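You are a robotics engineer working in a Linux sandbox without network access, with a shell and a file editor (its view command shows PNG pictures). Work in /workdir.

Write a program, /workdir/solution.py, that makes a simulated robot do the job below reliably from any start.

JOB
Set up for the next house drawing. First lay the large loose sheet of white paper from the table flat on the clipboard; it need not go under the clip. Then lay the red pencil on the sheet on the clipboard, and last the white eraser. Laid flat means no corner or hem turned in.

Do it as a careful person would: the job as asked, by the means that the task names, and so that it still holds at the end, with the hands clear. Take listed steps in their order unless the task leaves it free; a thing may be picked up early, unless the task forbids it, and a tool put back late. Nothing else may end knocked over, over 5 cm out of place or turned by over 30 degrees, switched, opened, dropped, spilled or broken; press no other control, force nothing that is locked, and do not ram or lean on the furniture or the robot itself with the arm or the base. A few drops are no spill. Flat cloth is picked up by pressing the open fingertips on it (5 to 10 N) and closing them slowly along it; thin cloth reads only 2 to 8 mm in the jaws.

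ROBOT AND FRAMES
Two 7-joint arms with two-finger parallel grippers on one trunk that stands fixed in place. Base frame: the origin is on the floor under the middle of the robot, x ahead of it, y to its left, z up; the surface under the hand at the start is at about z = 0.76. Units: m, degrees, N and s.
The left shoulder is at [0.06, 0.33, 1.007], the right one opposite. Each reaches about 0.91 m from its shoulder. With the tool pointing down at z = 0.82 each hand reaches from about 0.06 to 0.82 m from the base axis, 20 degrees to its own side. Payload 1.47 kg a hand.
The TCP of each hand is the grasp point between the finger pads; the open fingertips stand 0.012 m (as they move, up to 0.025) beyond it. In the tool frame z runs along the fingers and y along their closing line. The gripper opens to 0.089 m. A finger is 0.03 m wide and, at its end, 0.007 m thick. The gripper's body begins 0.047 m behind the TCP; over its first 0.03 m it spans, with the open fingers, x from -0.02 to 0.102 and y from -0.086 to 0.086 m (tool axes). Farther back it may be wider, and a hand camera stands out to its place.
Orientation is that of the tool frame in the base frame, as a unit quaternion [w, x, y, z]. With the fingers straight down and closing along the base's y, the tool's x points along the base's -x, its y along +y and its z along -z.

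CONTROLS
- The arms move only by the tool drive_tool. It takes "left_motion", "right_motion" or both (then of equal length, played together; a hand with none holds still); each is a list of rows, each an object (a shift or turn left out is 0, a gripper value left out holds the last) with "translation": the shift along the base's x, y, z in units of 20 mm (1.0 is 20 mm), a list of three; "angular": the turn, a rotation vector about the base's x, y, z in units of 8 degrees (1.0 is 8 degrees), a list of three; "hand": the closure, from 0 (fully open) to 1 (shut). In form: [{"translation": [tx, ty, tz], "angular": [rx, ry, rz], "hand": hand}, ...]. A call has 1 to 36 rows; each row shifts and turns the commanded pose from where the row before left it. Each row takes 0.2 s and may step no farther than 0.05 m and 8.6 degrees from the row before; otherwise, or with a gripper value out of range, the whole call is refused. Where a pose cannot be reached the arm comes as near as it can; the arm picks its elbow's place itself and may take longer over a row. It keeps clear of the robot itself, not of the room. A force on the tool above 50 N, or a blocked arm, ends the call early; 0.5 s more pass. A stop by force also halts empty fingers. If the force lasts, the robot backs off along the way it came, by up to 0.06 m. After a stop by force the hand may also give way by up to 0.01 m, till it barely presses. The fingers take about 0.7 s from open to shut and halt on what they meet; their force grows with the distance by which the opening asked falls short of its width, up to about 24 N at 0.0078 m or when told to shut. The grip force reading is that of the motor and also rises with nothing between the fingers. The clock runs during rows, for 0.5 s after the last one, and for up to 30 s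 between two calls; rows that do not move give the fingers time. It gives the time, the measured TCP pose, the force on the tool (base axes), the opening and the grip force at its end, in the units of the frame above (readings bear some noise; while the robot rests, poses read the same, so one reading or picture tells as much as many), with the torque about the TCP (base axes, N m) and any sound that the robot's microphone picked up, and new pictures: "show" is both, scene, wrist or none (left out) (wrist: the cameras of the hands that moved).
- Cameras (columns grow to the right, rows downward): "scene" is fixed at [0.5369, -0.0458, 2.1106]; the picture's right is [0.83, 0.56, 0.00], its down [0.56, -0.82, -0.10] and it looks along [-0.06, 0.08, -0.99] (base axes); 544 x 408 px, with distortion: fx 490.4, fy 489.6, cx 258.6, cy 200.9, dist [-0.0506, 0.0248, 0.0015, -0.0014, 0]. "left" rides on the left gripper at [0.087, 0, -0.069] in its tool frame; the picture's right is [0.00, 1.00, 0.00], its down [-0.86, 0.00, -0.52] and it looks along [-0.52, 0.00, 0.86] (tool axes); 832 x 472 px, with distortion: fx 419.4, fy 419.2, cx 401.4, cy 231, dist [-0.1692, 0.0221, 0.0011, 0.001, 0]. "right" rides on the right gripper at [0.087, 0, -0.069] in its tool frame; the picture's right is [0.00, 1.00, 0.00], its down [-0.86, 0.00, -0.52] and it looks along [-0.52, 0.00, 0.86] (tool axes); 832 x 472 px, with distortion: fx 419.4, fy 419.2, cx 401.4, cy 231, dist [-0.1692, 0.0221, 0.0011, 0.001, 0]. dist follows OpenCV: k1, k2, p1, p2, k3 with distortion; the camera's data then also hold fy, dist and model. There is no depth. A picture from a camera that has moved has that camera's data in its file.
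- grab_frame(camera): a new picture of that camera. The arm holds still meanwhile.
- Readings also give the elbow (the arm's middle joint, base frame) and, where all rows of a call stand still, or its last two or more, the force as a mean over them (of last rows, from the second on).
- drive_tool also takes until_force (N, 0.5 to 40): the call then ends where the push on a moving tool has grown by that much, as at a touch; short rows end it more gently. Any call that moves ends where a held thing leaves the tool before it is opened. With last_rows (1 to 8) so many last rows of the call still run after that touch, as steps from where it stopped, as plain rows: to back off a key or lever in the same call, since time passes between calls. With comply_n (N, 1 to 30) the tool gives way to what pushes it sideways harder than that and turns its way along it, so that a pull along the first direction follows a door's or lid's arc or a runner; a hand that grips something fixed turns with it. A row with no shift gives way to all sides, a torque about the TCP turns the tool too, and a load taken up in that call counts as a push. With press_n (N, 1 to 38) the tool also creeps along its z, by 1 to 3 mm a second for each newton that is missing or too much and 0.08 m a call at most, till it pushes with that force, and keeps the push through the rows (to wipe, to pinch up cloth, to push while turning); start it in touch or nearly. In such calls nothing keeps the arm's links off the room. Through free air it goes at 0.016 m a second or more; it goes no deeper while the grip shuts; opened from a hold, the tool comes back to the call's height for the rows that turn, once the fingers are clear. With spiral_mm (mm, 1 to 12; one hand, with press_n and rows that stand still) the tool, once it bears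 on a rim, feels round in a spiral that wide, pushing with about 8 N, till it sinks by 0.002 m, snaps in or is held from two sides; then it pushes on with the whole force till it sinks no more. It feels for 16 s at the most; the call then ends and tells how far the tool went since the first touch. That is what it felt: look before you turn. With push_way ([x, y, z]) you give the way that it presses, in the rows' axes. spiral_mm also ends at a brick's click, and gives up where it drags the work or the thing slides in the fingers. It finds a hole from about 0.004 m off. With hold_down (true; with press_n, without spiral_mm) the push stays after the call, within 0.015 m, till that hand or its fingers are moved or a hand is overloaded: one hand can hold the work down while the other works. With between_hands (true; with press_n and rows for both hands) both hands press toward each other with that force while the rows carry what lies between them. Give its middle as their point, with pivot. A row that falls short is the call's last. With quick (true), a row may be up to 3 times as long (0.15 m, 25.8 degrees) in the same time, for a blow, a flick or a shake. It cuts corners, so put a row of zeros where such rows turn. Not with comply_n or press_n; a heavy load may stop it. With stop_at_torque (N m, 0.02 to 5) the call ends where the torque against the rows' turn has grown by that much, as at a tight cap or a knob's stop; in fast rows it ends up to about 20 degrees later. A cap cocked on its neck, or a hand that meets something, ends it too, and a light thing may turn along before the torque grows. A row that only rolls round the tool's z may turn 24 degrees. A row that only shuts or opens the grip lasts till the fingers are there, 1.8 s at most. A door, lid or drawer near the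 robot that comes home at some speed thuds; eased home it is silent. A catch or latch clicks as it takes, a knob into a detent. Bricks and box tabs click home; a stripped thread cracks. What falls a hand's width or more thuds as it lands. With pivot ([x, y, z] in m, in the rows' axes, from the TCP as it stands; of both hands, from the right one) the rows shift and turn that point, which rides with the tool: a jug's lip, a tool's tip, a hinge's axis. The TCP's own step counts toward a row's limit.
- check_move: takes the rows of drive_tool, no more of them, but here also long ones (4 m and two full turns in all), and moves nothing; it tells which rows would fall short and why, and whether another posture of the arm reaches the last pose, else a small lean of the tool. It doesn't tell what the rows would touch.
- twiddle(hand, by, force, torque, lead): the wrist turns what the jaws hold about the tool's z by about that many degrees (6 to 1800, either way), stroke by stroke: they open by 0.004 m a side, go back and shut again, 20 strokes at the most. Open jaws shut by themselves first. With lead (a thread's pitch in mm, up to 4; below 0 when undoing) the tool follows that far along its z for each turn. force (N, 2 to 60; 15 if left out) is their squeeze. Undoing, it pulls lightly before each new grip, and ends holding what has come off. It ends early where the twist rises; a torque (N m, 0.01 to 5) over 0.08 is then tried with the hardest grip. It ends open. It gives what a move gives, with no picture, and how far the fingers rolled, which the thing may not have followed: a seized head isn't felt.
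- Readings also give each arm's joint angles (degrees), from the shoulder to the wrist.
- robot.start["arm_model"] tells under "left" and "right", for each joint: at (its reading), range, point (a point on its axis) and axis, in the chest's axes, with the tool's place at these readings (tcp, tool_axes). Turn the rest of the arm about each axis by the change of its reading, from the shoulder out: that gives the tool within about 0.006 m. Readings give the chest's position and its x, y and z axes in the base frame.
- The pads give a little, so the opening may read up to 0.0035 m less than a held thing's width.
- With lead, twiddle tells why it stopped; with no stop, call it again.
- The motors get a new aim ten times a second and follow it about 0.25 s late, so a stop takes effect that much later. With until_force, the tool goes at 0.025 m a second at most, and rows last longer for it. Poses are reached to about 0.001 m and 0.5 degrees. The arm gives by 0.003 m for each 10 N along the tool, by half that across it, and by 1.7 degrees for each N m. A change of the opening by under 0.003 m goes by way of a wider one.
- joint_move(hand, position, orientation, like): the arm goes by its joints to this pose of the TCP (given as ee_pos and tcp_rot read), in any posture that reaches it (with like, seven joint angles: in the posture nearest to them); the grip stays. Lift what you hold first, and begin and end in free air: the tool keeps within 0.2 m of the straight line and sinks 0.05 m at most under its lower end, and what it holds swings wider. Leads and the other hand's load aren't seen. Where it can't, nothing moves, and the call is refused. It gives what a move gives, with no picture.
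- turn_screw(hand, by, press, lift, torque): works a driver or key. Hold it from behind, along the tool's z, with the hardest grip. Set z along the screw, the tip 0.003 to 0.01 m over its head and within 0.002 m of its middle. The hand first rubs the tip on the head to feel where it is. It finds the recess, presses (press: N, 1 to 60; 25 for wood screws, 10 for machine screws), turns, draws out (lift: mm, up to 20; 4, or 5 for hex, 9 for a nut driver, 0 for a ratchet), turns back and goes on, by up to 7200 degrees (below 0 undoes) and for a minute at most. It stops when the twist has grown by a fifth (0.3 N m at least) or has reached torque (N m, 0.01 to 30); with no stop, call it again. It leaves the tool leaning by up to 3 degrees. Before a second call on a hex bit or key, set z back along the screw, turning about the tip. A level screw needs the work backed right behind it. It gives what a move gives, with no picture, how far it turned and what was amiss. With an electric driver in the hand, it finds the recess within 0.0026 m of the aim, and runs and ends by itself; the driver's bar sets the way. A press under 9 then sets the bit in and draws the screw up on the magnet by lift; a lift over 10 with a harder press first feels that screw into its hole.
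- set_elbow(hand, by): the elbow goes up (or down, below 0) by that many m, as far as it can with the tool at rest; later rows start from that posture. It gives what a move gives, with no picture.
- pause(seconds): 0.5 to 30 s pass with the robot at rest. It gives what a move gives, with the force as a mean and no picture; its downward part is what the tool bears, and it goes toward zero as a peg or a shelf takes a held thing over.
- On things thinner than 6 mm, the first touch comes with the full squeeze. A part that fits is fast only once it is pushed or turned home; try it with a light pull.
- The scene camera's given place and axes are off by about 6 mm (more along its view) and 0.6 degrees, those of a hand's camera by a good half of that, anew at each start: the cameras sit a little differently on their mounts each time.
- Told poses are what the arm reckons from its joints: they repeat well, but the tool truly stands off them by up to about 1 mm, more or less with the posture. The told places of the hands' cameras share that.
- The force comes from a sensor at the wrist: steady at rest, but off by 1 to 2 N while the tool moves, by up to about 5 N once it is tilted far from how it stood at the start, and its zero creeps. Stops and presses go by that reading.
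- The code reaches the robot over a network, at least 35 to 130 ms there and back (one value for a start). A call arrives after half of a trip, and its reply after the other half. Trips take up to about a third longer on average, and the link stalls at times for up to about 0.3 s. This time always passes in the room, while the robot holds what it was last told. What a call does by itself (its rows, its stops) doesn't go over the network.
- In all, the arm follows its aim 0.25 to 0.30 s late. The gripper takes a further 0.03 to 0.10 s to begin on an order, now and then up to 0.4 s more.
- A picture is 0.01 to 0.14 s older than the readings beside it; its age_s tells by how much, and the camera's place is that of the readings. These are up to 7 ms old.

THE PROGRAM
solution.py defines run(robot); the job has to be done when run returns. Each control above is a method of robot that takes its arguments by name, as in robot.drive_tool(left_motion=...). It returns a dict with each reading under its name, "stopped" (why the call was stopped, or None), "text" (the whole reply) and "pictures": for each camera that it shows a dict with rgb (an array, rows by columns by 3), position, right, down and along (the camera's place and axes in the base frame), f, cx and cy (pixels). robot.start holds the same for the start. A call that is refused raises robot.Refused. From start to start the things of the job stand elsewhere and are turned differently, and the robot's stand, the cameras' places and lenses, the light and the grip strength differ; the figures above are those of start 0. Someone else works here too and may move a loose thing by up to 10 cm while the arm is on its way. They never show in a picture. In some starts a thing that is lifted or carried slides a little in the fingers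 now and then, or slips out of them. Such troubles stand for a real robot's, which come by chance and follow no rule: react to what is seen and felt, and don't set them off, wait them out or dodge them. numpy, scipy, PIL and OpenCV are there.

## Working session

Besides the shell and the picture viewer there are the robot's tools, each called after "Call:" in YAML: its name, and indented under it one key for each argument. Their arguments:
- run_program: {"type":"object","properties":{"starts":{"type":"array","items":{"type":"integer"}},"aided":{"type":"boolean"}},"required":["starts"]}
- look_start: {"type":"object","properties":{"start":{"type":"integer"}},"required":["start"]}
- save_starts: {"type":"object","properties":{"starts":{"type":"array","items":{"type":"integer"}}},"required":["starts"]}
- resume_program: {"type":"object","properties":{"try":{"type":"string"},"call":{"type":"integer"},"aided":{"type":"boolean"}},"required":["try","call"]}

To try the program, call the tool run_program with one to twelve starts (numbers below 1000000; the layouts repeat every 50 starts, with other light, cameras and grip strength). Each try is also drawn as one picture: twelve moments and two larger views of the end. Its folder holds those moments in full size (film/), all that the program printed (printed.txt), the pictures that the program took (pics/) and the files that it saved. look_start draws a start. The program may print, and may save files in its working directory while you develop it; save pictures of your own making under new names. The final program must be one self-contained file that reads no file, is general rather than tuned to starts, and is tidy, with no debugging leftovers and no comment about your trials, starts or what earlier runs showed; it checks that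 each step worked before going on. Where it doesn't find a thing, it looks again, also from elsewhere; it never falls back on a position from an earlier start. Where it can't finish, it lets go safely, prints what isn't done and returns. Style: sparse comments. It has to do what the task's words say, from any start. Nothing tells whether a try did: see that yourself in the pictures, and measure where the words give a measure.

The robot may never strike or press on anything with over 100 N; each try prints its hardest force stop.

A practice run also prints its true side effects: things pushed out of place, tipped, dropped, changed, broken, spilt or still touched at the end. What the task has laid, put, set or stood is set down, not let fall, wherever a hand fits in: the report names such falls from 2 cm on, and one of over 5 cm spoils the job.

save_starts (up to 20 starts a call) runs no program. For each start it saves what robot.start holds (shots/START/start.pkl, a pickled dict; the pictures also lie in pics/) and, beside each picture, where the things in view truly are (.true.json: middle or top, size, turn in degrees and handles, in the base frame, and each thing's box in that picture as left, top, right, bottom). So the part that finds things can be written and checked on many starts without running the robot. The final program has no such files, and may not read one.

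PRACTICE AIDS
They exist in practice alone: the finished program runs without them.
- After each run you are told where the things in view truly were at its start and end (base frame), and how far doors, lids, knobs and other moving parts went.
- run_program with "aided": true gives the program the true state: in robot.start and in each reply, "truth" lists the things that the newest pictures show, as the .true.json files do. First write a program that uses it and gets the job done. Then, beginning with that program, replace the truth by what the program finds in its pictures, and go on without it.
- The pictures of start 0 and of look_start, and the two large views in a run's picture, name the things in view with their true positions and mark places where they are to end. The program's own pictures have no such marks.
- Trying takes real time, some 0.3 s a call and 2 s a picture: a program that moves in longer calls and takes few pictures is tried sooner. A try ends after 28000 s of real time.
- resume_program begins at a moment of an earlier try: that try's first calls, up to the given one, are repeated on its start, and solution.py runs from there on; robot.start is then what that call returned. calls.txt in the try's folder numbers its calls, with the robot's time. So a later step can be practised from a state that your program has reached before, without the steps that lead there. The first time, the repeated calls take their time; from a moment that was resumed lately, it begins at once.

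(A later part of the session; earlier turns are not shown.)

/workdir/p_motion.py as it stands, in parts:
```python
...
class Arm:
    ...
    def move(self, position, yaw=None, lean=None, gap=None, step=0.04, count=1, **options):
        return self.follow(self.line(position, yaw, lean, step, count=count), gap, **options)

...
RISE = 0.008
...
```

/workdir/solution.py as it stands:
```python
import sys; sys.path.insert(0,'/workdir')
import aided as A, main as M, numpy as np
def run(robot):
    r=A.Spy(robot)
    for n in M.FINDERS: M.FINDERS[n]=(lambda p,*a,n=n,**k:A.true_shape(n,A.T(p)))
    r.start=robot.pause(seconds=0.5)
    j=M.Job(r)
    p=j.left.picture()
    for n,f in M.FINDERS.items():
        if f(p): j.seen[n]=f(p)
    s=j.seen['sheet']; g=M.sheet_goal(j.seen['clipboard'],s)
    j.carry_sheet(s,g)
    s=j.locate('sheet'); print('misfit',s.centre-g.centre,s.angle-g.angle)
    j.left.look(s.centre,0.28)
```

```bash
cd /workdir; d=$(ls -d runs/* | tail -1); cp $(ls $d/pics/*left.png | tail -1) v/w.png; head -14 $d/printed.txt | cut -c1-170
```

```text
1 picture grab_frame {'camera': 'left'}
2 30.4 carry_sheet/take_sheet/press_on_sheet/reach r p[0.4695, -0.3445, 0.9088] F[0.3, 0.1, 0.0] g0.0887 ez1.28 j7 -57.7   
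3 31.8 carry_sheet/take_sheet/press_on_sheet/reach r p[0.4681, -0.3434, 0.7879] F[0.2, 0.3, 0.1] g0.0887 ez1.27 j7 -54.1   
4 33.5 carry_sheet/take_sheet/press_on_sheet/touch r p[0.4691, -0.3432, 0.773] F[0.1, -0.2, 1.6] g0.0887 ez1.27 j7 -51.0 STOP stopped in row 6 (right hand): the force on 
5 34.5 carry_sheet/take_sheet/press_on_sheet r p[0.4691, -0.3433, 0.7729] F[0.4, 0.1, 4.9] g0.0887 ez1.27 j7 -51.0   
6 36.9 carry_sheet/take_sheet r p[0.4697, -0.3434, 0.7793] F[0.2, 0.4, 5.3] g0.0712 ez1.27 j7 -52.0   
      >> scrap paper sheet [0.481, -0.301, 0.764]  0.787 0.96
7 40.0 carry_sheet/take_sheet/reach l p[0.5131, -0.166, 0.9195] F[0.4, 0.2, 0.3] g0.0448 ez1.19 j7 -175.2   
8 42.6 carry_sheet/take_sheet/reach l p[0.5101, -0.1811, 0.8045] F[0.4, 0.2, 0.2] g0.0448 ez1.09 j7 -164.8   
9 43.8 carry_sheet/take_sheet/reach l p[0.5071, -0.1933, 0.8012] F[0.5, 0.0, 0.2] g0.0448 ez1.08 j7 -160.2   
10 45.4 carry_sheet/take_sheet/reach l p[0.503, -0.21, 0.8009] F[0.4, 0.0, 0.2] g0.0448 ez1.08 j7 -159.5   
11 47.2 carry_sheet/take_sheet r p[0.4689, -0.3436, 0.7729] F[0.4, 0.5, 3.1] g0.0887 ez1.27 j7 -50.9   
12 49.5 carry_sheet/take_sheet l p[0.5055, -0.1977, 0.7925] F[0.2, -1.9, 0.4] g0.0015 ez1.07 j7 -160.4   
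13 51.1 carry_sheet/take_sheet r p[0.4613, -0.373, 0.959] F[0.4, 0.0, 0.3] g0.0887 ez1.28 j7 -61.0   
```

View /workdir/v/w.png

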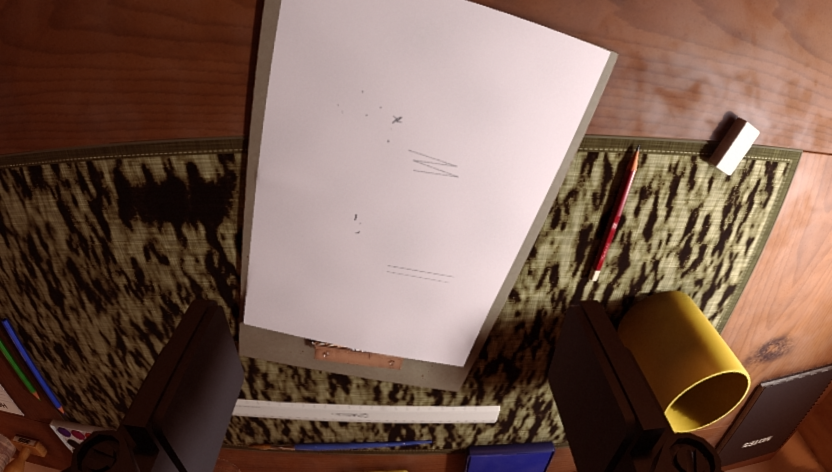

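```bash
cd /workdir && ls && cat build.sh && cat p_head.py && cat p_vision.py && cat p_motion.py
```

```text
__pycache__
aided.py
build.sh
lib.py
main.py
p_head.py
p_motion.py
p_vision.py
pics
pp.py
pv.py
runs
sheet.py
shots
solution.py
start0
v
cd /workdir; cat p_head.py p_vision.py p_motion.py > main.py
case $1 in
 truth) cp aided.py solution.py;;
 spy) sed 's/^USE_TRUTH=True/USE_TRUTH=False/' aided.py > solution.py;;
 final) cp main.py solution.py;;
esac
python3 -c "import main"
"""Lay the sheet flat on the clipboard, then the red pencil and the eraser on it.

Pinching would crease the paper, so the right hand only bows it into a low arch,
and the left hand slips a finger under the arch and carries the sheet by its edge.
"""
from dataclasses import dataclass, replace

import cv2
import numpy as np
from scipy.optimize import least_squares
from scipy.spatial.transform import Rotation

DESK_Z = 0.76
SHEET_SIZE = (0.297, 0.210)
BOARD_SIZE = (0.348, 0.232)
BOARD_THICKNESS = 0.003
PENCIL_SIZE = (0.122, 0.008)
ERASER_SIZE = (0.042, 0.020)
POT_RADIUS, POT_HEIGHT = 0.041, 0.10
LAMP_RADIUS = 0.07

FULL_GAP = 0.089
FINGER_THICKNESS = 0.007
TIP_OPEN, TIP_NARROW = 0.013, 0.0255  # fingertips beyond the TCP
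CAMERA_IN_TOOL = np.array([0.087, 0.0, -0.069])
CAMERA_PITCH = 31.0


class Unfinished(Exception):
    """A step of the job cannot be done."""


# ---------------------------------------------------------------- geometry

def heading(angle):
    return np.array([np.cos(np.radians(angle)), np.sin(np.radians(angle))])


def wrap(angle, period):
    return (angle + period / 2) % period - period / 2


def at_height(point, height):
    return np.array([point[0], point[1], DESK_Z + height])


@dataclass
class Shape:
    """A rectangle on the desk, grown all round by a radius."""
    centre: np.ndarray
    angle: float = 0.0
    size: tuple = (0.0, 0.0)
    radius: float = 0.0
    score: float = 0.0

    @property
    def axes(self):
        return np.array([heading(self.angle), heading(self.angle + 90)])

    def world(self, points):
        return self.centre + np.asarray(points) @ self.axes

    def local(self, points):
        return (np.asarray(points) - self.centre) @ self.axes.T

    def distance(self, points):
        beyond = np.abs(self.local(points)) - np.array(self.size) / 2
        outside = np.linalg.norm(np.maximum(beyond, 0), axis=-1)
        return outside + np.minimum(beyond.max(axis=-1), 0) - self.radius

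    def corners(self):
        return self.world(np.array([[1, 1], [-1, 1], [-1, -1], [1, -1]]) * self.size / 2)

    def outline(self):
        if self.radius:
            return self.centre + self.radius * heading(np.arange(0, 360, 10)).T
        ends = self.corners()
        return np.vstack([np.linspace(a, b, 20) for a, b in zip(ends, np.roll(ends, 1, 0))])

    def clearance(self, others):
        return min((min(self.distance(other.outline()).min(), other.distance(self.centre))
                    for other in others), default=1.0)

    def toward(self, goal, share):
        return replace(self, centre=self.centre + share * (goal.centre - self.centre),
                       angle=self.angle + share * (goal.angle - self.angle))


def find_sheet(p): pass
def find_board(p): pass
def find_pencil(p): pass
def find_eraser(p): pass
def find_pot(p): pass
def find_lamp(p): pass


# ---------------------------------------------------------------- arms

def tool_rotation(yaw, lean=(0.0, 0.0, 0.0)):
    """Fingers down, turned by yaw, then leant by a level rotation vector (degrees)."""
    return (Rotation.from_rotvec(lean, degrees=True)
            * Rotation.from_euler("z", yaw, degrees=True) * Rotation.from_quat([0, 1, 0, 0]))


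class Arm:
    def __init__(self, robot, side):
        self.robot, self.side, self.state = robot, side, robot.start
        self.sign = 1 if side == "left" else -1

    @property
    def position(self):
        return np.array(self.state[self.side + "_ee_pos"], float)

    @property
    def rotation(self):
        return Rotation.from_quat(np.roll(self.state[self.side + "_tcp_rot"], -1))

    @property
    def gap(self):
        return self.state[self.side + "_finger_gap"]

    @property
    def height(self):
        return self.position[2] - DESK_Z

    def attitude(self):
        """Yaw and lean, with the yaw counted the way that this wrist is free to turn."""
        _, _, z, w = (self.rotation * tool_rotation(0).inv()).as_quat()
        middle = 90 * self.sign
        yaw = middle + wrap(2 * np.degrees(np.arctan2(z, w)) - middle, 360)
        return yaw, (self.rotation * tool_rotation(yaw).inv()).as_rotvec(degrees=True)

    def line(self, position, yaw=None, lean=None, step=0.04, turn=7.5, count=1):
        start, (yaw0, lean0) = self.position, self.attitude()
        shift = np.asarray(position) - start
        roll = 0.0 if yaw is None else yaw - yaw0
        tip = np.zeros(3) if lean is None else np.asarray(lean) - lean0
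        count = int(np.ceil(max(count, np.linalg.norm(shift) / step,
                                np.hypot(roll, np.linalg.norm(tip)) / turn)))
        return [(start + s * shift, tool_rotation(yaw0 + s * roll, lean0 + s * tip))
                for s in np.arange(1, count + 1) / count]

    def rows(self, poses):
        before = [(self.position, self.rotation)] + poses
        return [{"translation": ((p - p0) / 0.02).tolist(),
                 "angular": ((r * r0.inv()).as_rotvec(degrees=True) / 8).tolist()}
                for (p0, r0), (p, r) in zip(before, poses)]

    def follow(self, poses, gap=None, **options):
        """Run through the poses, easing the fingers to gap. False if it was stopped."""
        rows = self.rows(poses)
        if gap is not None:
            for row, width in zip(rows, np.linspace(self.gap, gap, len(rows) + 1)[1:]):
                row["hand"] = float(np.clip(1 - width / FULL_GAP, 0, 1))
        for first in range(0, len(rows), 36):
            motion = {self.side + "_motion": rows[first:first + 36]}
            self.state = self.robot.drive_tool(**motion, **options)
            if self.state["stopped"]:
                return False
        return True

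    def move(self, position, yaw=None, lean=None, gap=None, step=0.04, count=1, **options):
        return self.follow(self.line(position, yaw, lean, step, count=count), gap, **options)

    def rise(self, height, step=0.03):
        return self.height >= height - 0.005 or self.move(at_height(self.position, height), step=step)

    def reach(self, position, yaw, lean=(0.0, 0.0, 0.0), gap=None, step=0.04):
        """Move through free air and tell whether the tool got there."""
        for _ in range(2):
            if not self.move(position, yaw, lean, gap, step):
                return False
            twist = (self.rotation * tool_rotation(yaw, lean).inv()).magnitude()
            if np.linalg.norm(self.position - position) < 0.002 and twist < 0.03:
                return True
        return False

    def can_reach(self, poses):
        """Whether the arm could run through these (position, yaw, lean) one after another."""
        path = self.line(*poses[0], step=0.1, turn=30)
        path += [(position, tool_rotation(yaw, lean)) for position, yaw, lean in poses[1:]]
        reply = self.robot.check_move(**{self.side + "_motion": self.rows(path)})
        return "fall short" not in reply["text"]

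    def touch(self, lowest):
        """Go down until something is felt, but with the TCP no lower than this."""
        return not self.move(at_height(self.position, lowest), step=0.004, until_force=2.5)

    def picture(self):
        return self.robot.grab_frame(camera=self.side)["pictures"][self.side]

    def look(self, spot, height=0.44):
        """A picture of a spot from above, from a place well clear of the desk's things."""
        eye = at_height([np.clip(spot[0] - 0.08, 0.22, 0.40),
                         np.clip(spot[1], *((0.0, 0.28) if self.sign > 0 else (-0.42, -0.24)))],
                        height)
        ahead = np.degrees(np.arctan2(spot[0] - eye[0], height)) + 3
        lean = (0.0, np.clip(CAMERA_PITCH - ahead, -10, 25), 0.0)
        place = eye - tool_rotation(0, lean).apply(CAMERA_IN_TOOL)
        if np.linalg.norm(place - self.position) > 0.01 or self.gap < FULL_GAP - 0.005:
            self.rise(0.15)
            self.move(place, 0, lean, FULL_GAP)
        return self.picture()


# ---------------------------------------------------------------- the job

FINDERS = {"sheet": find_sheet, "clipboard": find_board, "pencil": find_pencil,
           "eraser": find_eraser, "pot": find_pot, "lamp": find_lamp}
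SURVEY = [((0.48, -0.32), 0.48), ((0.38, 0.28), 0.46), ((0.46, 0.03), 0.48)]

ARCH_GAP = 0.072
ARCH_FROM_EDGE = 0.15
SCOOP_TILT, SCOOP_GAP, SCOOP_DEPTH = 50.0, 0.045, 0.017
RISE = 0.008
ITEM_GAP = {"pencil": 0.032, "eraser": 0.044}
CARRY_HEIGHT = 0.04


def sheet_goal(board, sheet):
    """The sheet squarely on the board, its foot just inside the end away from the clip."""
    centre = board.world([(BOARD_SIZE[0] - SHEET_SIZE[0]) / 2 - 0.002, 0])
    return replace(sheet, centre=centre, angle=sheet.angle + wrap(board.angle - sheet.angle, 180))


def misfit(shape, other):
    """Shift and turn between two places of a thing."""
    return np.linalg.norm(shape.centre - other.centre), abs(wrap(shape.angle - other.angle, 180))


def scoop_pose(edge, outward, depth, height, gap):
    """The tilted hand with its lower fingertip depth under an edge and height over the desk."""
    yaw = outward - 90
    lean = np.append(-SCOOP_TILT * heading(yaw), 0)
    rotation = tool_rotation(yaw, lean)
    pad = rotation.apply([0, gap / 2, TIP_NARROW])
    lowest = rotation.apply([0, gap / 2 + FINGER_THICKNESS, TIP_NARROW])
    return at_height(edge - depth * heading(outward) - pad[:2], height - lowest[2]), yaw, lean


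def hand_outline(point, yaw):
    """What an upright hand with half-closed fingers covers up to the pot's height."""
    return [Shape(point, yaw, (0.05, 0.14)),
            Shape(point - 0.055 * heading(yaw), yaw, (0.11, 0.05))]


class Job:
    def __init__(self, robot):
        self.robot = robot
        self.left, self.right = Arm(robot, "left"), Arm(robot, "right")
        self.seen = {}
        self.sheet_home = None

    # ------------------------------------------------------------ looking

    def look(self, spot, height=0.44):
        return (self.right if spot[1] < -0.15 else self.left).look(spot, height)

    def survey(self):
        pictures = [self.look(spot, height) for spot, height in SURVEY]
        for name, finder in FINDERS.items():
            found = [shape for shape in map(finder, pictures) if shape]
            if found:
                self.seen[name] = max(found, key=lambda shape: shape.score)
        if "sheet" in self.seen:
            self.sheet_home = self.seen["sheet"].centre

    def locate(self, name):
        """Look for a thing where it was last seen, then all over the desk."""
        views = [((x, y), height) for x, height in ((0.42, 0.46), (0.58, 0.42), (0.28, 0.38))
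                 for y in ((-0.32, 0.0, 0.28) if name == "sheet" else (0.28, 0.0, -0.32))]
        if name in self.seen:
            views.insert(0, (self.seen[name].centre, 0.44))
        for spot, height in views:
            shape = FINDERS[name](self.look(spot, height))
            if shape and np.linalg.norm(shape.centre - spot) > 0.06:
                shape = FINDERS[name](self.look(shape.centre)) or shape
            if shape:
                self.seen[name] = shape
                return shape
        raise Unfinished(f"the {name} was not found")

    def known(self, *names):
        return [self.seen[name] for name in names if name in self.seen]

    # ------------------------------------------------------------ the sheet

    def press_on_sheet(self, arm, point, yaw):
        """Set the open fingertips on the sheet."""
        arm.rise(0.15)
        if not (arm.reach(at_height(point, 0.15), yaw, gap=FULL_GAP)
                and arm.reach(at_height(point, TIP_OPEN + 0.014), yaw)):
            return False
        return arm.touch(TIP_OPEN - 0.008) and arm.move(arm.position, count=2, press_n=4)

    def slide_sheet(self, arm, stations):
        """Slide the sheet through these places with the fingertips on its middle."""
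        turn = stations[-1].angle - stations[0].angle
        yaw = max(0.0, -arm.sign * turn) * arm.sign
        if self.press_on_sheet(arm, stations[0].centre, yaw):
            for before, after in zip(stations, stations[1:]):
                place = arm.position + np.append(after.centre - before.centre, 0)
                yaw += after.angle - before.angle
                if not arm.follow(arm.line(place, yaw, step=0.01, turn=6, count=3), press_n=4):
                    break
            self.seen["sheet"] = stations[-1]
        arm.rise(0.15)

    def turn_sheet(self, sheet, goal):
        """Turn the sheet square to the clipboard, as near its first place as there is room."""
        home = sheet.centre if self.sheet_home is None else self.sheet_home
        things = np.vstack([shape.outline()
                            for shape in self.known("clipboard", "pencil", "eraser", "pot")])
        steps = np.arange(-0.12, 0.121, 0.01)
        shifts = np.stack(np.meshgrid(steps, steps), -1).reshape(-1, 2)
        turn = goal.angle - sheet.angle
        plans = []
        for angle in (turn, turn - np.copysign(180, turn)):
            if abs(angle) < 115:
                room = np.min([Shape(home, sheet.angle + part, SHEET_SIZE)
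                               .distance(things - shifts[:, None]).min(axis=1)
                               for part in np.linspace(0, angle, 20)], axis=0)
                cost = np.linalg.norm(shifts, axis=1) + 5 * np.maximum(0.012 - room, 0)
                plans.append((cost.min() + abs(angle) * 1e-4, angle, home + shifts[cost.argmin()]))
        _, angle, pivot = min(plans, key=lambda plan: plan[0])
        self.slide_sheet(self.right, [sheet, replace(sheet, centre=pivot),
                                      replace(sheet, centre=pivot, angle=sheet.angle + angle)])

    def choose_hold(self, sheet, goal):
        """The point on the sheet's left edge to take it by, and that edge's outward angle."""
        quarter = round((110 - sheet.angle) / 90)
        across, along = SHEET_SIZE if quarter % 2 == 0 else SHEET_SIZE[::-1]
        outward = 90 * quarter

        def cost(hold):
            hands = [Shape(place.world(hold + 0.09 * heading(outward) + 0.03 * heading(outward + 90)),
                           place.angle + outward, (0.20, 0.15))
                     for place in (sheet, sheet.toward(goal, 0.7), goal)]
            finger = Shape(sheet.world(hold + 0.02 * heading(outward)),
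                           sheet.angle + outward, (0.06, 0.03))
            room = min(hand.clearance(self.known("pot", "lamp")) for hand in hands)
            return (0.1 * abs(hold @ heading(outward + 90)) + max(0.025 - room, 0)
                    + max(0.01 - finger.clearance(self.known("pencil", "eraser")), 0))

        limit = along / 2 - 0.06
        holds = [across / 2 * heading(outward) + offset * heading(outward + 90)
                 for offset in np.linspace(-limit, limit, 11)]
        return min(holds, key=cost), outward

    def take_sheet(self, sheet, hold, outward):
        """Bow the sheet with the right hand and take its raised edge with the left.

        Gives the sheet's place then, and whether the left hand has it."""
        left, right = self.left, self.right
        board = self.seen["clipboard"]
        angle = sheet.angle + outward
        way = heading(angle)
        if not self.press_on_sheet(right, sheet.world(hold) - ARCH_FROM_EDGE * way, angle - 180):
            return sheet, False

        def room(shift):
            return Shape(sheet.world(hold) - shift * way, angle, (0.04, 0.03)).clearance([board])

        shift = next((s for s in (0, 0.01, 0.02, 0.03) if room(s) > 0.002), None)
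        low = 0.002 + (BOARD_THICKNESS if shift is None else 0)
        if shift:
            right.move(right.position - np.append(shift * way, 0), step=0.008, press_n=4)
            sheet = replace(sheet, centre=sheet.centre - shift * way)
        right.move(right.position, gap=ARCH_GAP, count=6, press_n=4, hold_down=True)

        def pose(depth, height, gap=SCOOP_GAP):
            return scoop_pose(sheet.world(hold), angle, depth, height, gap)

        under = (left.reach(*pose(-0.03, 0.12), gap=SCOOP_GAP)
                 and left.reach(*pose(-0.012, low + 0.004), step=0.02)
                 and left.reach(*pose(0, low), step=0.006)
                 and left.reach(*pose(SCOOP_DEPTH, low), step=0.004))
        right.move(right.position, gap=FULL_GAP, count=6, press_n=4, hold_down=True)
        if under:
            left.move(*pose(SCOOP_DEPTH, low + RISE, 0), gap=0, count=8)
        right.move(at_height(right.position[:2] - 0.03 * way, 0.2))
        return sheet, under and left.gap > 0.0005

    def carry_sheet(self, sheet, goal):
        left = self.left
        hold, outward = self.choose_hold(sheet, goal)

        def pose(place, height):
            return scoop_pose(place.world(hold), place.angle + outward, SCOOP_DEPTH, height, 0)

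        sheet, held = self.take_sheet(sheet, hold, outward)
        place = sheet
        if held:
            self.right.move(at_height([0.38, min(self.right.position[1], -0.32)], 0.3), 0)
            if left.move(*pose(sheet, 0.045), step=0.015):
                left.move(*pose(goal, 0.045), step=0.02)
            share = (np.linalg.norm(left.position - pose(sheet, 0.045)[0])
                     / max(np.linalg.norm(pose(goal, 0)[0] - pose(sheet, 0)[0]), 1e-3))
            place = sheet.toward(goal, min(share, 1))
            left.move(*pose(place, 0.014), step=0.012)
        self.seen["sheet"] = place
        if left.height < 0.08:
            opening = left.rotation.apply([0, (left.gap - 0.02) / 2, 0])
            left.move(left.position + opening, gap=0.02, count=4)
            left.move(left.position + np.append(0.03 * heading(place.angle + outward), 0.004),
                      step=0.008)
        left.rise(0.16)
        self.right.rise(0.2)

    def lay_sheet(self):
        for _ in range(9):
            sheet = self.locate("sheet")
            goal = sheet_goal(self.locate("clipboard"), sheet)
            shift, turn = misfit(sheet, goal)
            if shift < 0.007 and turn < 2:
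                return
            if shift < 0.022 and turn < 8:
                self.slide_sheet(self.left, [sheet, goal])
            elif turn > 22:
                self.turn_sheet(sheet, goal)
            else:
                self.carry_sheet(sheet, goal)
        raise Unfinished("the sheet is not square on the clipboard")

    # ------------------------------------------------------------ pencil and eraser

    def choose_grasp(self, name, item):
        """Arm, point and yaw that keep the hand clearest of what stands and lies around."""
        tall = self.known("pot", "lamp")
        low = [shape for shape in self.known("clipboard", "pencil", "eraser")
               if shape is not item and shape.distance(item.centre) > 0]
        options = []
        for offset in (0, -0.015, 0.015, -0.03, 0.03) if name == "pencil" else (0,):
            point = item.world([offset, 0])
            fingers = Shape(point, item.angle, (0.03, ITEM_GAP[name] + 2 * FINGER_THICKNESS))
            for yaw in wrap(item.angle - 45, 180) + np.array([-135, 45, 225]):
                room = min(part.clearance(tall) for part in hand_outline(point, yaw))
                cost = (0.2 * abs(offset) + max(0.02 - room, 0) + 1e-4 * abs(yaw - 45)
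                        + max(0.003 - fingers.clearance(low), 0))
                if -70 < yaw < 215:
                    options.append((cost, point, yaw))
        for _, point, yaw in sorted(options, key=lambda option: option[0]):
            if self.left.can_reach([(at_height(point, height), yaw, np.zeros(3))
                                    for height in (0.14, TIP_NARROW)]):
                return point, yaw
        return None

    def pick(self, name, size):
        """Take a thing off the desk; gives its place in the hand's frame, or None."""
        arm = self.left
        item = self.locate(name)
        for _ in range(3):
            grasp = self.choose_grasp(name, item)
            if not grasp:
                raise Unfinished(f"the {name} is out of reach")
            point, yaw = grasp
            arm.reach(at_height(point, 0.14), yaw, gap=FULL_GAP)
            before, item = item, FINDERS[name](arm.picture())
            if not item:
                return None
            self.seen[name] = item
            shift, turn = misfit(before, item)
            if shift < 0.015 and turn < 10:
                break
        else:
            return None
        point = point + item.centre - before.centre
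        yaw += wrap(item.angle - yaw, 180)
        arm.move(at_height(point, 0.12), yaw, gap=ITEM_GAP[name], count=3)
        if arm.reach(at_height(point, TIP_NARROW + 0.018), yaw) and arm.touch(TIP_NARROW - 0.008):
            arm.move(arm.position + [0, 0, 0.001])
            arm.move(arm.position, gap=0, count=6)
            if abs(arm.gap - size[1] + 0.001) < 0.0045:
                return Shape(point, yaw).local(item.centre)
            arm.move(arm.position, gap=ITEM_GAP[name], count=3)
        arm.rise(0.14)
        return None

    def carry_item(self, name, spot, yaw):
        """Carry the held thing low over the desk, round the pot, and set it down."""
        arm = self.left
        height = TIP_NARROW + CARRY_HEIGHT
        start = arm.position[:2]
        route = [start, spot]
        for pot in self.known("pot"):
            passing = pot.distance(np.linspace(start, spot, 30)).min()
            if passing < min(0.075, pot.distance(start) - 0.005):
                route.insert(1, pot.centre - [POT_RADIUS + 0.11, 0])
        held = arm.gap
        going = all(arm.move(at_height(point, height), yaw if point is spot else None, step=0.025)
                    and arm.gap > held / 2 for point in route)
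        if arm.gap > held / 2:
            arm.move(at_height(arm.position, TIP_NARROW + 0.016), step=0.012)
            arm.touch(TIP_NARROW - 0.005)
            arm.move(arm.position + [0, 0, 0.0007])
            going = going and arm.gap > held / 2
            arm.move(arm.position, gap=held + 0.016, count=5)
        arm.move(at_height(arm.position, 0.08), step=0.015)
        self.seen[name] = replace(self.seen[name], centre=arm.position[:2])
        arm.rise(0.14)
        return going

    def item_spot(self, name):
        """Where on the sheet a thing goes, and the hand's yaw there."""
        sheet = self.seen["sheet"]
        yaw = wrap(sheet.angle - 60, 180) + 60
        side = heading(yaw + 90)
        side *= np.sign(side @ [1, -1])
        return sheet.centre + (0.03 if name == "pencil" else -0.035) * side, yaw

    def lies_on_sheet(self, name):
        item, sheet = self.seen[name], self.seen["sheet"]
        return sheet.distance(item.corners()).max() < -0.01

    def lay_item(self, name, size):
        for _ in range(6):
            offset = self.pick(name, size)
            if offset is None:
                continue
            spot, yaw = self.item_spot(name)
            if self.carry_item(name, spot - offset @ Shape(spot, yaw).axes, yaw):
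                self.locate(name)
                if self.lies_on_sheet(name):
                    return
        raise Unfinished(f"the {name} is not on the sheet")

    def run(self):
        self.survey()
        self.lay_sheet()
        self.lay_item("pencil", PENCIL_SIZE)
        self.lay_item("eraser", ERASER_SIZE)


def run(robot):
    job = Job(robot)
    try:
        job.run()
    except (Unfinished, robot.Refused) as trouble:
        print("Not done:", trouble)
```

```bash
cd /workdir && cat aided.py; cat pv.py; cat sheet.py; ls runs; ls runs/010_start1 runs/010_start1/pics
```

```text
import sys,json; sys.path.insert(0,'/workdir')
import numpy as np
import main as M
USE_TRUTH=True
def T(p):
    return {(o['name']+('_top' if 'top' in o else '')):o for o in p['truth']}
def true_shape(name,t):
    key={'sheet':'scrap paper sheet','clipboard':'clipboard','pencil':'two B pencil','eraser':'eraser','pot':'pencil pot','lamp':'drawing lamp'}[name]
    o=t.get(key)
    if not o: return None
    c=np.array(o['centre'][:2])
    if name=='sheet':
        k=np.array(o['own_corners'])[:,:2]; e=k[3]-k[0]+k[2]-k[1]
        return M.Shape(k.mean(0),np.degrees(np.arctan2(e[1],e[0])),M.SHEET_SIZE)
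    if name=='pot': return M.Shape(c,radius=M.POT_RADIUS)
    if name=='lamp': return M.Shape(c,radius=M.LAMP_RADIUS)
    return M.Shape(c,o['yaw'],{'clipboard':M.BOARD_SIZE,'pencil':M.PENCIL_SIZE,'eraser':M.ERASER_SIZE}[name])
class Spy:
    def __init__(s,r): s.r=r; s.start=r.start; s.Refused=r.Refused; s.n=0; s.prev={}
    def __getattr__(s,name):
        f=getattr(s.r,name)
        def g(**k):
            l=f(**k); s.n+=1
            fr=sys._getframe(1); st=[]
            while fr and fr.f_code.co_name!='run':
                if fr.f_code.co_name not in('follow','move','<genexpr>','<listcomp>'): st.append(fr.f_code.co_name)
                fr=fr.f_back
            st='/'.join(st[::-1])
            if name=='drive_tool':
                h='left' if 'left_motion' in k else 'right'
                print(f"{s.n} {l['time']} {st} {h[0]} p{l[h+'_ee_pos']} F{l[h+'_force']} g{l[h+'_finger_gap']} ez{l[h+'_elbow'][2]:.2f} j7 {l[h+'_joint angles'][6]}",('STOP '+l['stopped'][:110]) if l['stopped'] else '','SHORT' if 'short' in l['text'] else '', l.get('sound',''))
            elif name=='check_move': print(s.n,st,l['text'][:200])
            else: print(s.n,st,name,k)
            if l.get('truth') is not None:
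                for p in l.get('pictures',{}).values(): p['truth']=l['truth']
                if name=='grab_frame':
                    h=k['camera']; rec=dict(truth=l['truth'])
                    p=l['pictures'][h]
                    rec['cam']={a:(b.tolist() if isinstance(b,np.ndarray) else b) for a,b in p.items() if a not in('rgb','truth')}
                    json.dump(rec,open(f'truth_{s.n:03d}.json','w'))
                for n,o in T(l).items():
                    if n in('scrap paper sheet','clipboard','two B pencil','eraser','pencil pot'):
                        if n in s.prev and np.linalg.norm(np.array(o['centre'])-s.prev[n])>0.004:
                            print('      >>',n,o['centre'],o.get('yaw',''),o.get('top_z',''),o.get('lies_open',''))
                            s.prev[n]=o['centre']
                        s.prev.setdefault(n,o['centre'])
            return l
        return g
def run(robot):
    if USE_TRUTH:
        for n in M.FINDERS: M.FINDERS[n]=(lambda p,*a,n=n,**k:true_shape(n,T(p)))
    M.run(Spy(robot))
import json,cv2,numpy as np,glob,os
def load(path):
    j=json.load(open(path.replace('.png','.json')))
    for k in ('position','right','down','along','dist'): j[k]=np.array(j[k],float)
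    j['rgb']=cv2.imread(path)[:,:,::-1].copy()
    return j
def project(p,P):
    d=P-p['position']; z=d@p['along']; x=d@p['right']/z; y=d@p['down']/z
    k1,k2,p1,p2,k3=p['dist']; r=x*x+y*y; s=1+r*(k1+r*(k2+r*k3))
    return np.stack([(x*s+2*p1*x*y+p2*(r+2*x*x))*p['f']+p['cx'],(y*s+p1*(r+2*y*y)+2*p2*x*y)*p['fy']+p['cy']],-1)
def plane(p,o,a,b,n,m,res):
    A,B=np.meshgrid(np.arange(n)*res,np.arange(m)*res)
    uv=project(p,np.array(o)+A[...,None]*np.array(a)+B[...,None]*np.array(b)).astype(np.float32)
    return cv2.remap(p['rgb'],uv[...,0],uv[...,1],cv2.INTER_LINEAR)
def gam(i,g=0.5): return (255*(i/255.)**g).astype(np.uint8)
import sys,cv2,numpy as np
def montage(files,cols,out,scale=1,labels=None):
    ims=[cv2.imread(f) if isinstance(f,str) else f for f in files]
    ims=[cv2.resize(i,None,fx=scale,fy=scale,interpolation=cv2.INTER_AREA if scale<1 else cv2.INTER_CUBIC) for i in ims]
    h=max(i.shape[0] for i in ims);w=max(i.shape[1] for i in ims)
    rows=(len(ims)+cols-1)//cols
    M=np.zeros((rows*h,cols*w,3),np.uint8)
    for k,i in enumerate(ims):
        i=i.copy()
        if labels: cv2.putText(i,str(labels[k]),(5,20),0,0.6,(0,255,255),2)
        M[k//cols*h:k//cols*h+i.shape[0],k%cols*w:k%cols*w+i.shape[1]]=i
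    cv2.imwrite(out,M)
003_start0
004_start0
005_start0
006_start0
007_start0
008_start0
009_start1
010_start1
011_start1
runs/010_start1:
calls.txt
film
film.png
pics
printed.txt
solution.py
truth_002.json
truth_004.json
truth_006.json
truth_008.json
truth_010.json
truth_020.json
truth_021.json
truth_041.json
truth_042.json
truth_052.json
truth_053.json
truth_055.json
truth_058.json
truth_074.json
truth_076.json
truth_079.json
truth_095.json

runs/010_start1/pics:
000_left.json
000_left.png
000_right.json
000_right.png
000_scene.json
000_scene.png
002_right.json
002_right.png
004_left.json
004_left.png
007_left.json
007_left.png
009_right.json
009_right.png
011_left.json
011_left.png
024_right.json
024_right.png
025_left.json
025_left.png
052_left.json
052_left.png
053_left.json
053_left.png
065_left.json
065_left.png
066_left.json
066_left.png
068_left.json
068_left.png
072_left.json
072_left.png
092_left.json
092_left.png
094_left.json
094_left.png
098_left.json
098_left.png
117_left.json
117_left.png
```

```bash
cd /workdir && python3 - <<'E'
s=open('p_motion.py').read()
s=s.replace("RISE = 0.008\n","SCOOP_RISE = 0.008\n").replace("low + RISE","low + SCOOP_RISE")
s=s.replace("""            arm.move(arm.position + [0, 0, 0.001])
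            arm.move(arm.position, gap=0, count=6)""","""            arm.move(arm.position + [0, 0, 0.0015])
            arm.move(arm.position, gap=0, count=2)""")
open('p_motion.py','w').write(s)
E
sh build.sh truth; cat runs/010_start1/truth_020.json | python3 -m json.tool | head -150
```

```text
{
    "truth": [
        {
            "name": "scrap paper sheet",
            "centre": [
                0.48,
                -0.301,
                0.76
            ],
            "corners": [
                [
                    0.649,
                    -0.235,
                    0.76
                ],
                [
                    0.362,
                    -0.162,
                    0.76
                ],
                [
                    0.31,
                    -0.366,
                    0.76
                ],
                [
                    0.598,
                    -0.439,
                    0.76
                ]
            ],
            "top_z": 0.76,
            "own_corners": [
                [
                    0.598,
                    -0.439,
                    0.76
                ],
                [
                    0.649,
                    -0.235,
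                    0.76
                ],
                [
                    0.362,
                    -0.162,
                    0.76
                ],
                [
                    0.31,
                    -0.366,
                    0.76
                ]
            ],
            "lies_open": 1.0
        },
        {
            "name": "clipboard",
            "top": [
                0.553,
                0.007,
                0.763
            ],
            "size": [
                0.296,
                0.21
            ],
            "yaw": 166.0
        },
        {
            "name": "two B pencil",
            "centre": [
                0.56,
                0.176,
                0.764
            ],
            "size": [
                0.122,
                0.008,
                0.007
            ],
            "yaw": 176.0,
            "tilt": 0,
            "foot_top_z": [
                0.76,
                0.767
            ]
        },
        {
            "name": "eraser",
            "centre": [
                0.495,
                0.264,
                0.766
            ],
            "size": [
                0.042,
                0.02,
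                0.012
            ],
            "yaw": -23.0,
            "tilt": 0,
            "foot_top_z": [
                0.76,
                0.772
            ]
        },
        {
            "name": "clipboard",
            "centre": [
                0.575,
                -0.002,
                0.764
            ],
            "size": [
                0.348,
                0.232,
                0.009
            ],
            "yaw": 166.0,
            "tilt": 0,
            "foot_top_z": [
                0.76,
                0.769
            ]
        },
        {
            "name": "wire clip",
            "centre": [
                0.686,
                -0.03,
                0.765
            ],
            "handles": [
                [
                    0.684,
                    -0.03,
                    0.768
                ]
            ],
            "moves": "turns",
            "axis": [
                0.18,
                0.98,
                0.0
            ],
            "pivot": [
                0.7,
                -0.032,
                0.766
```

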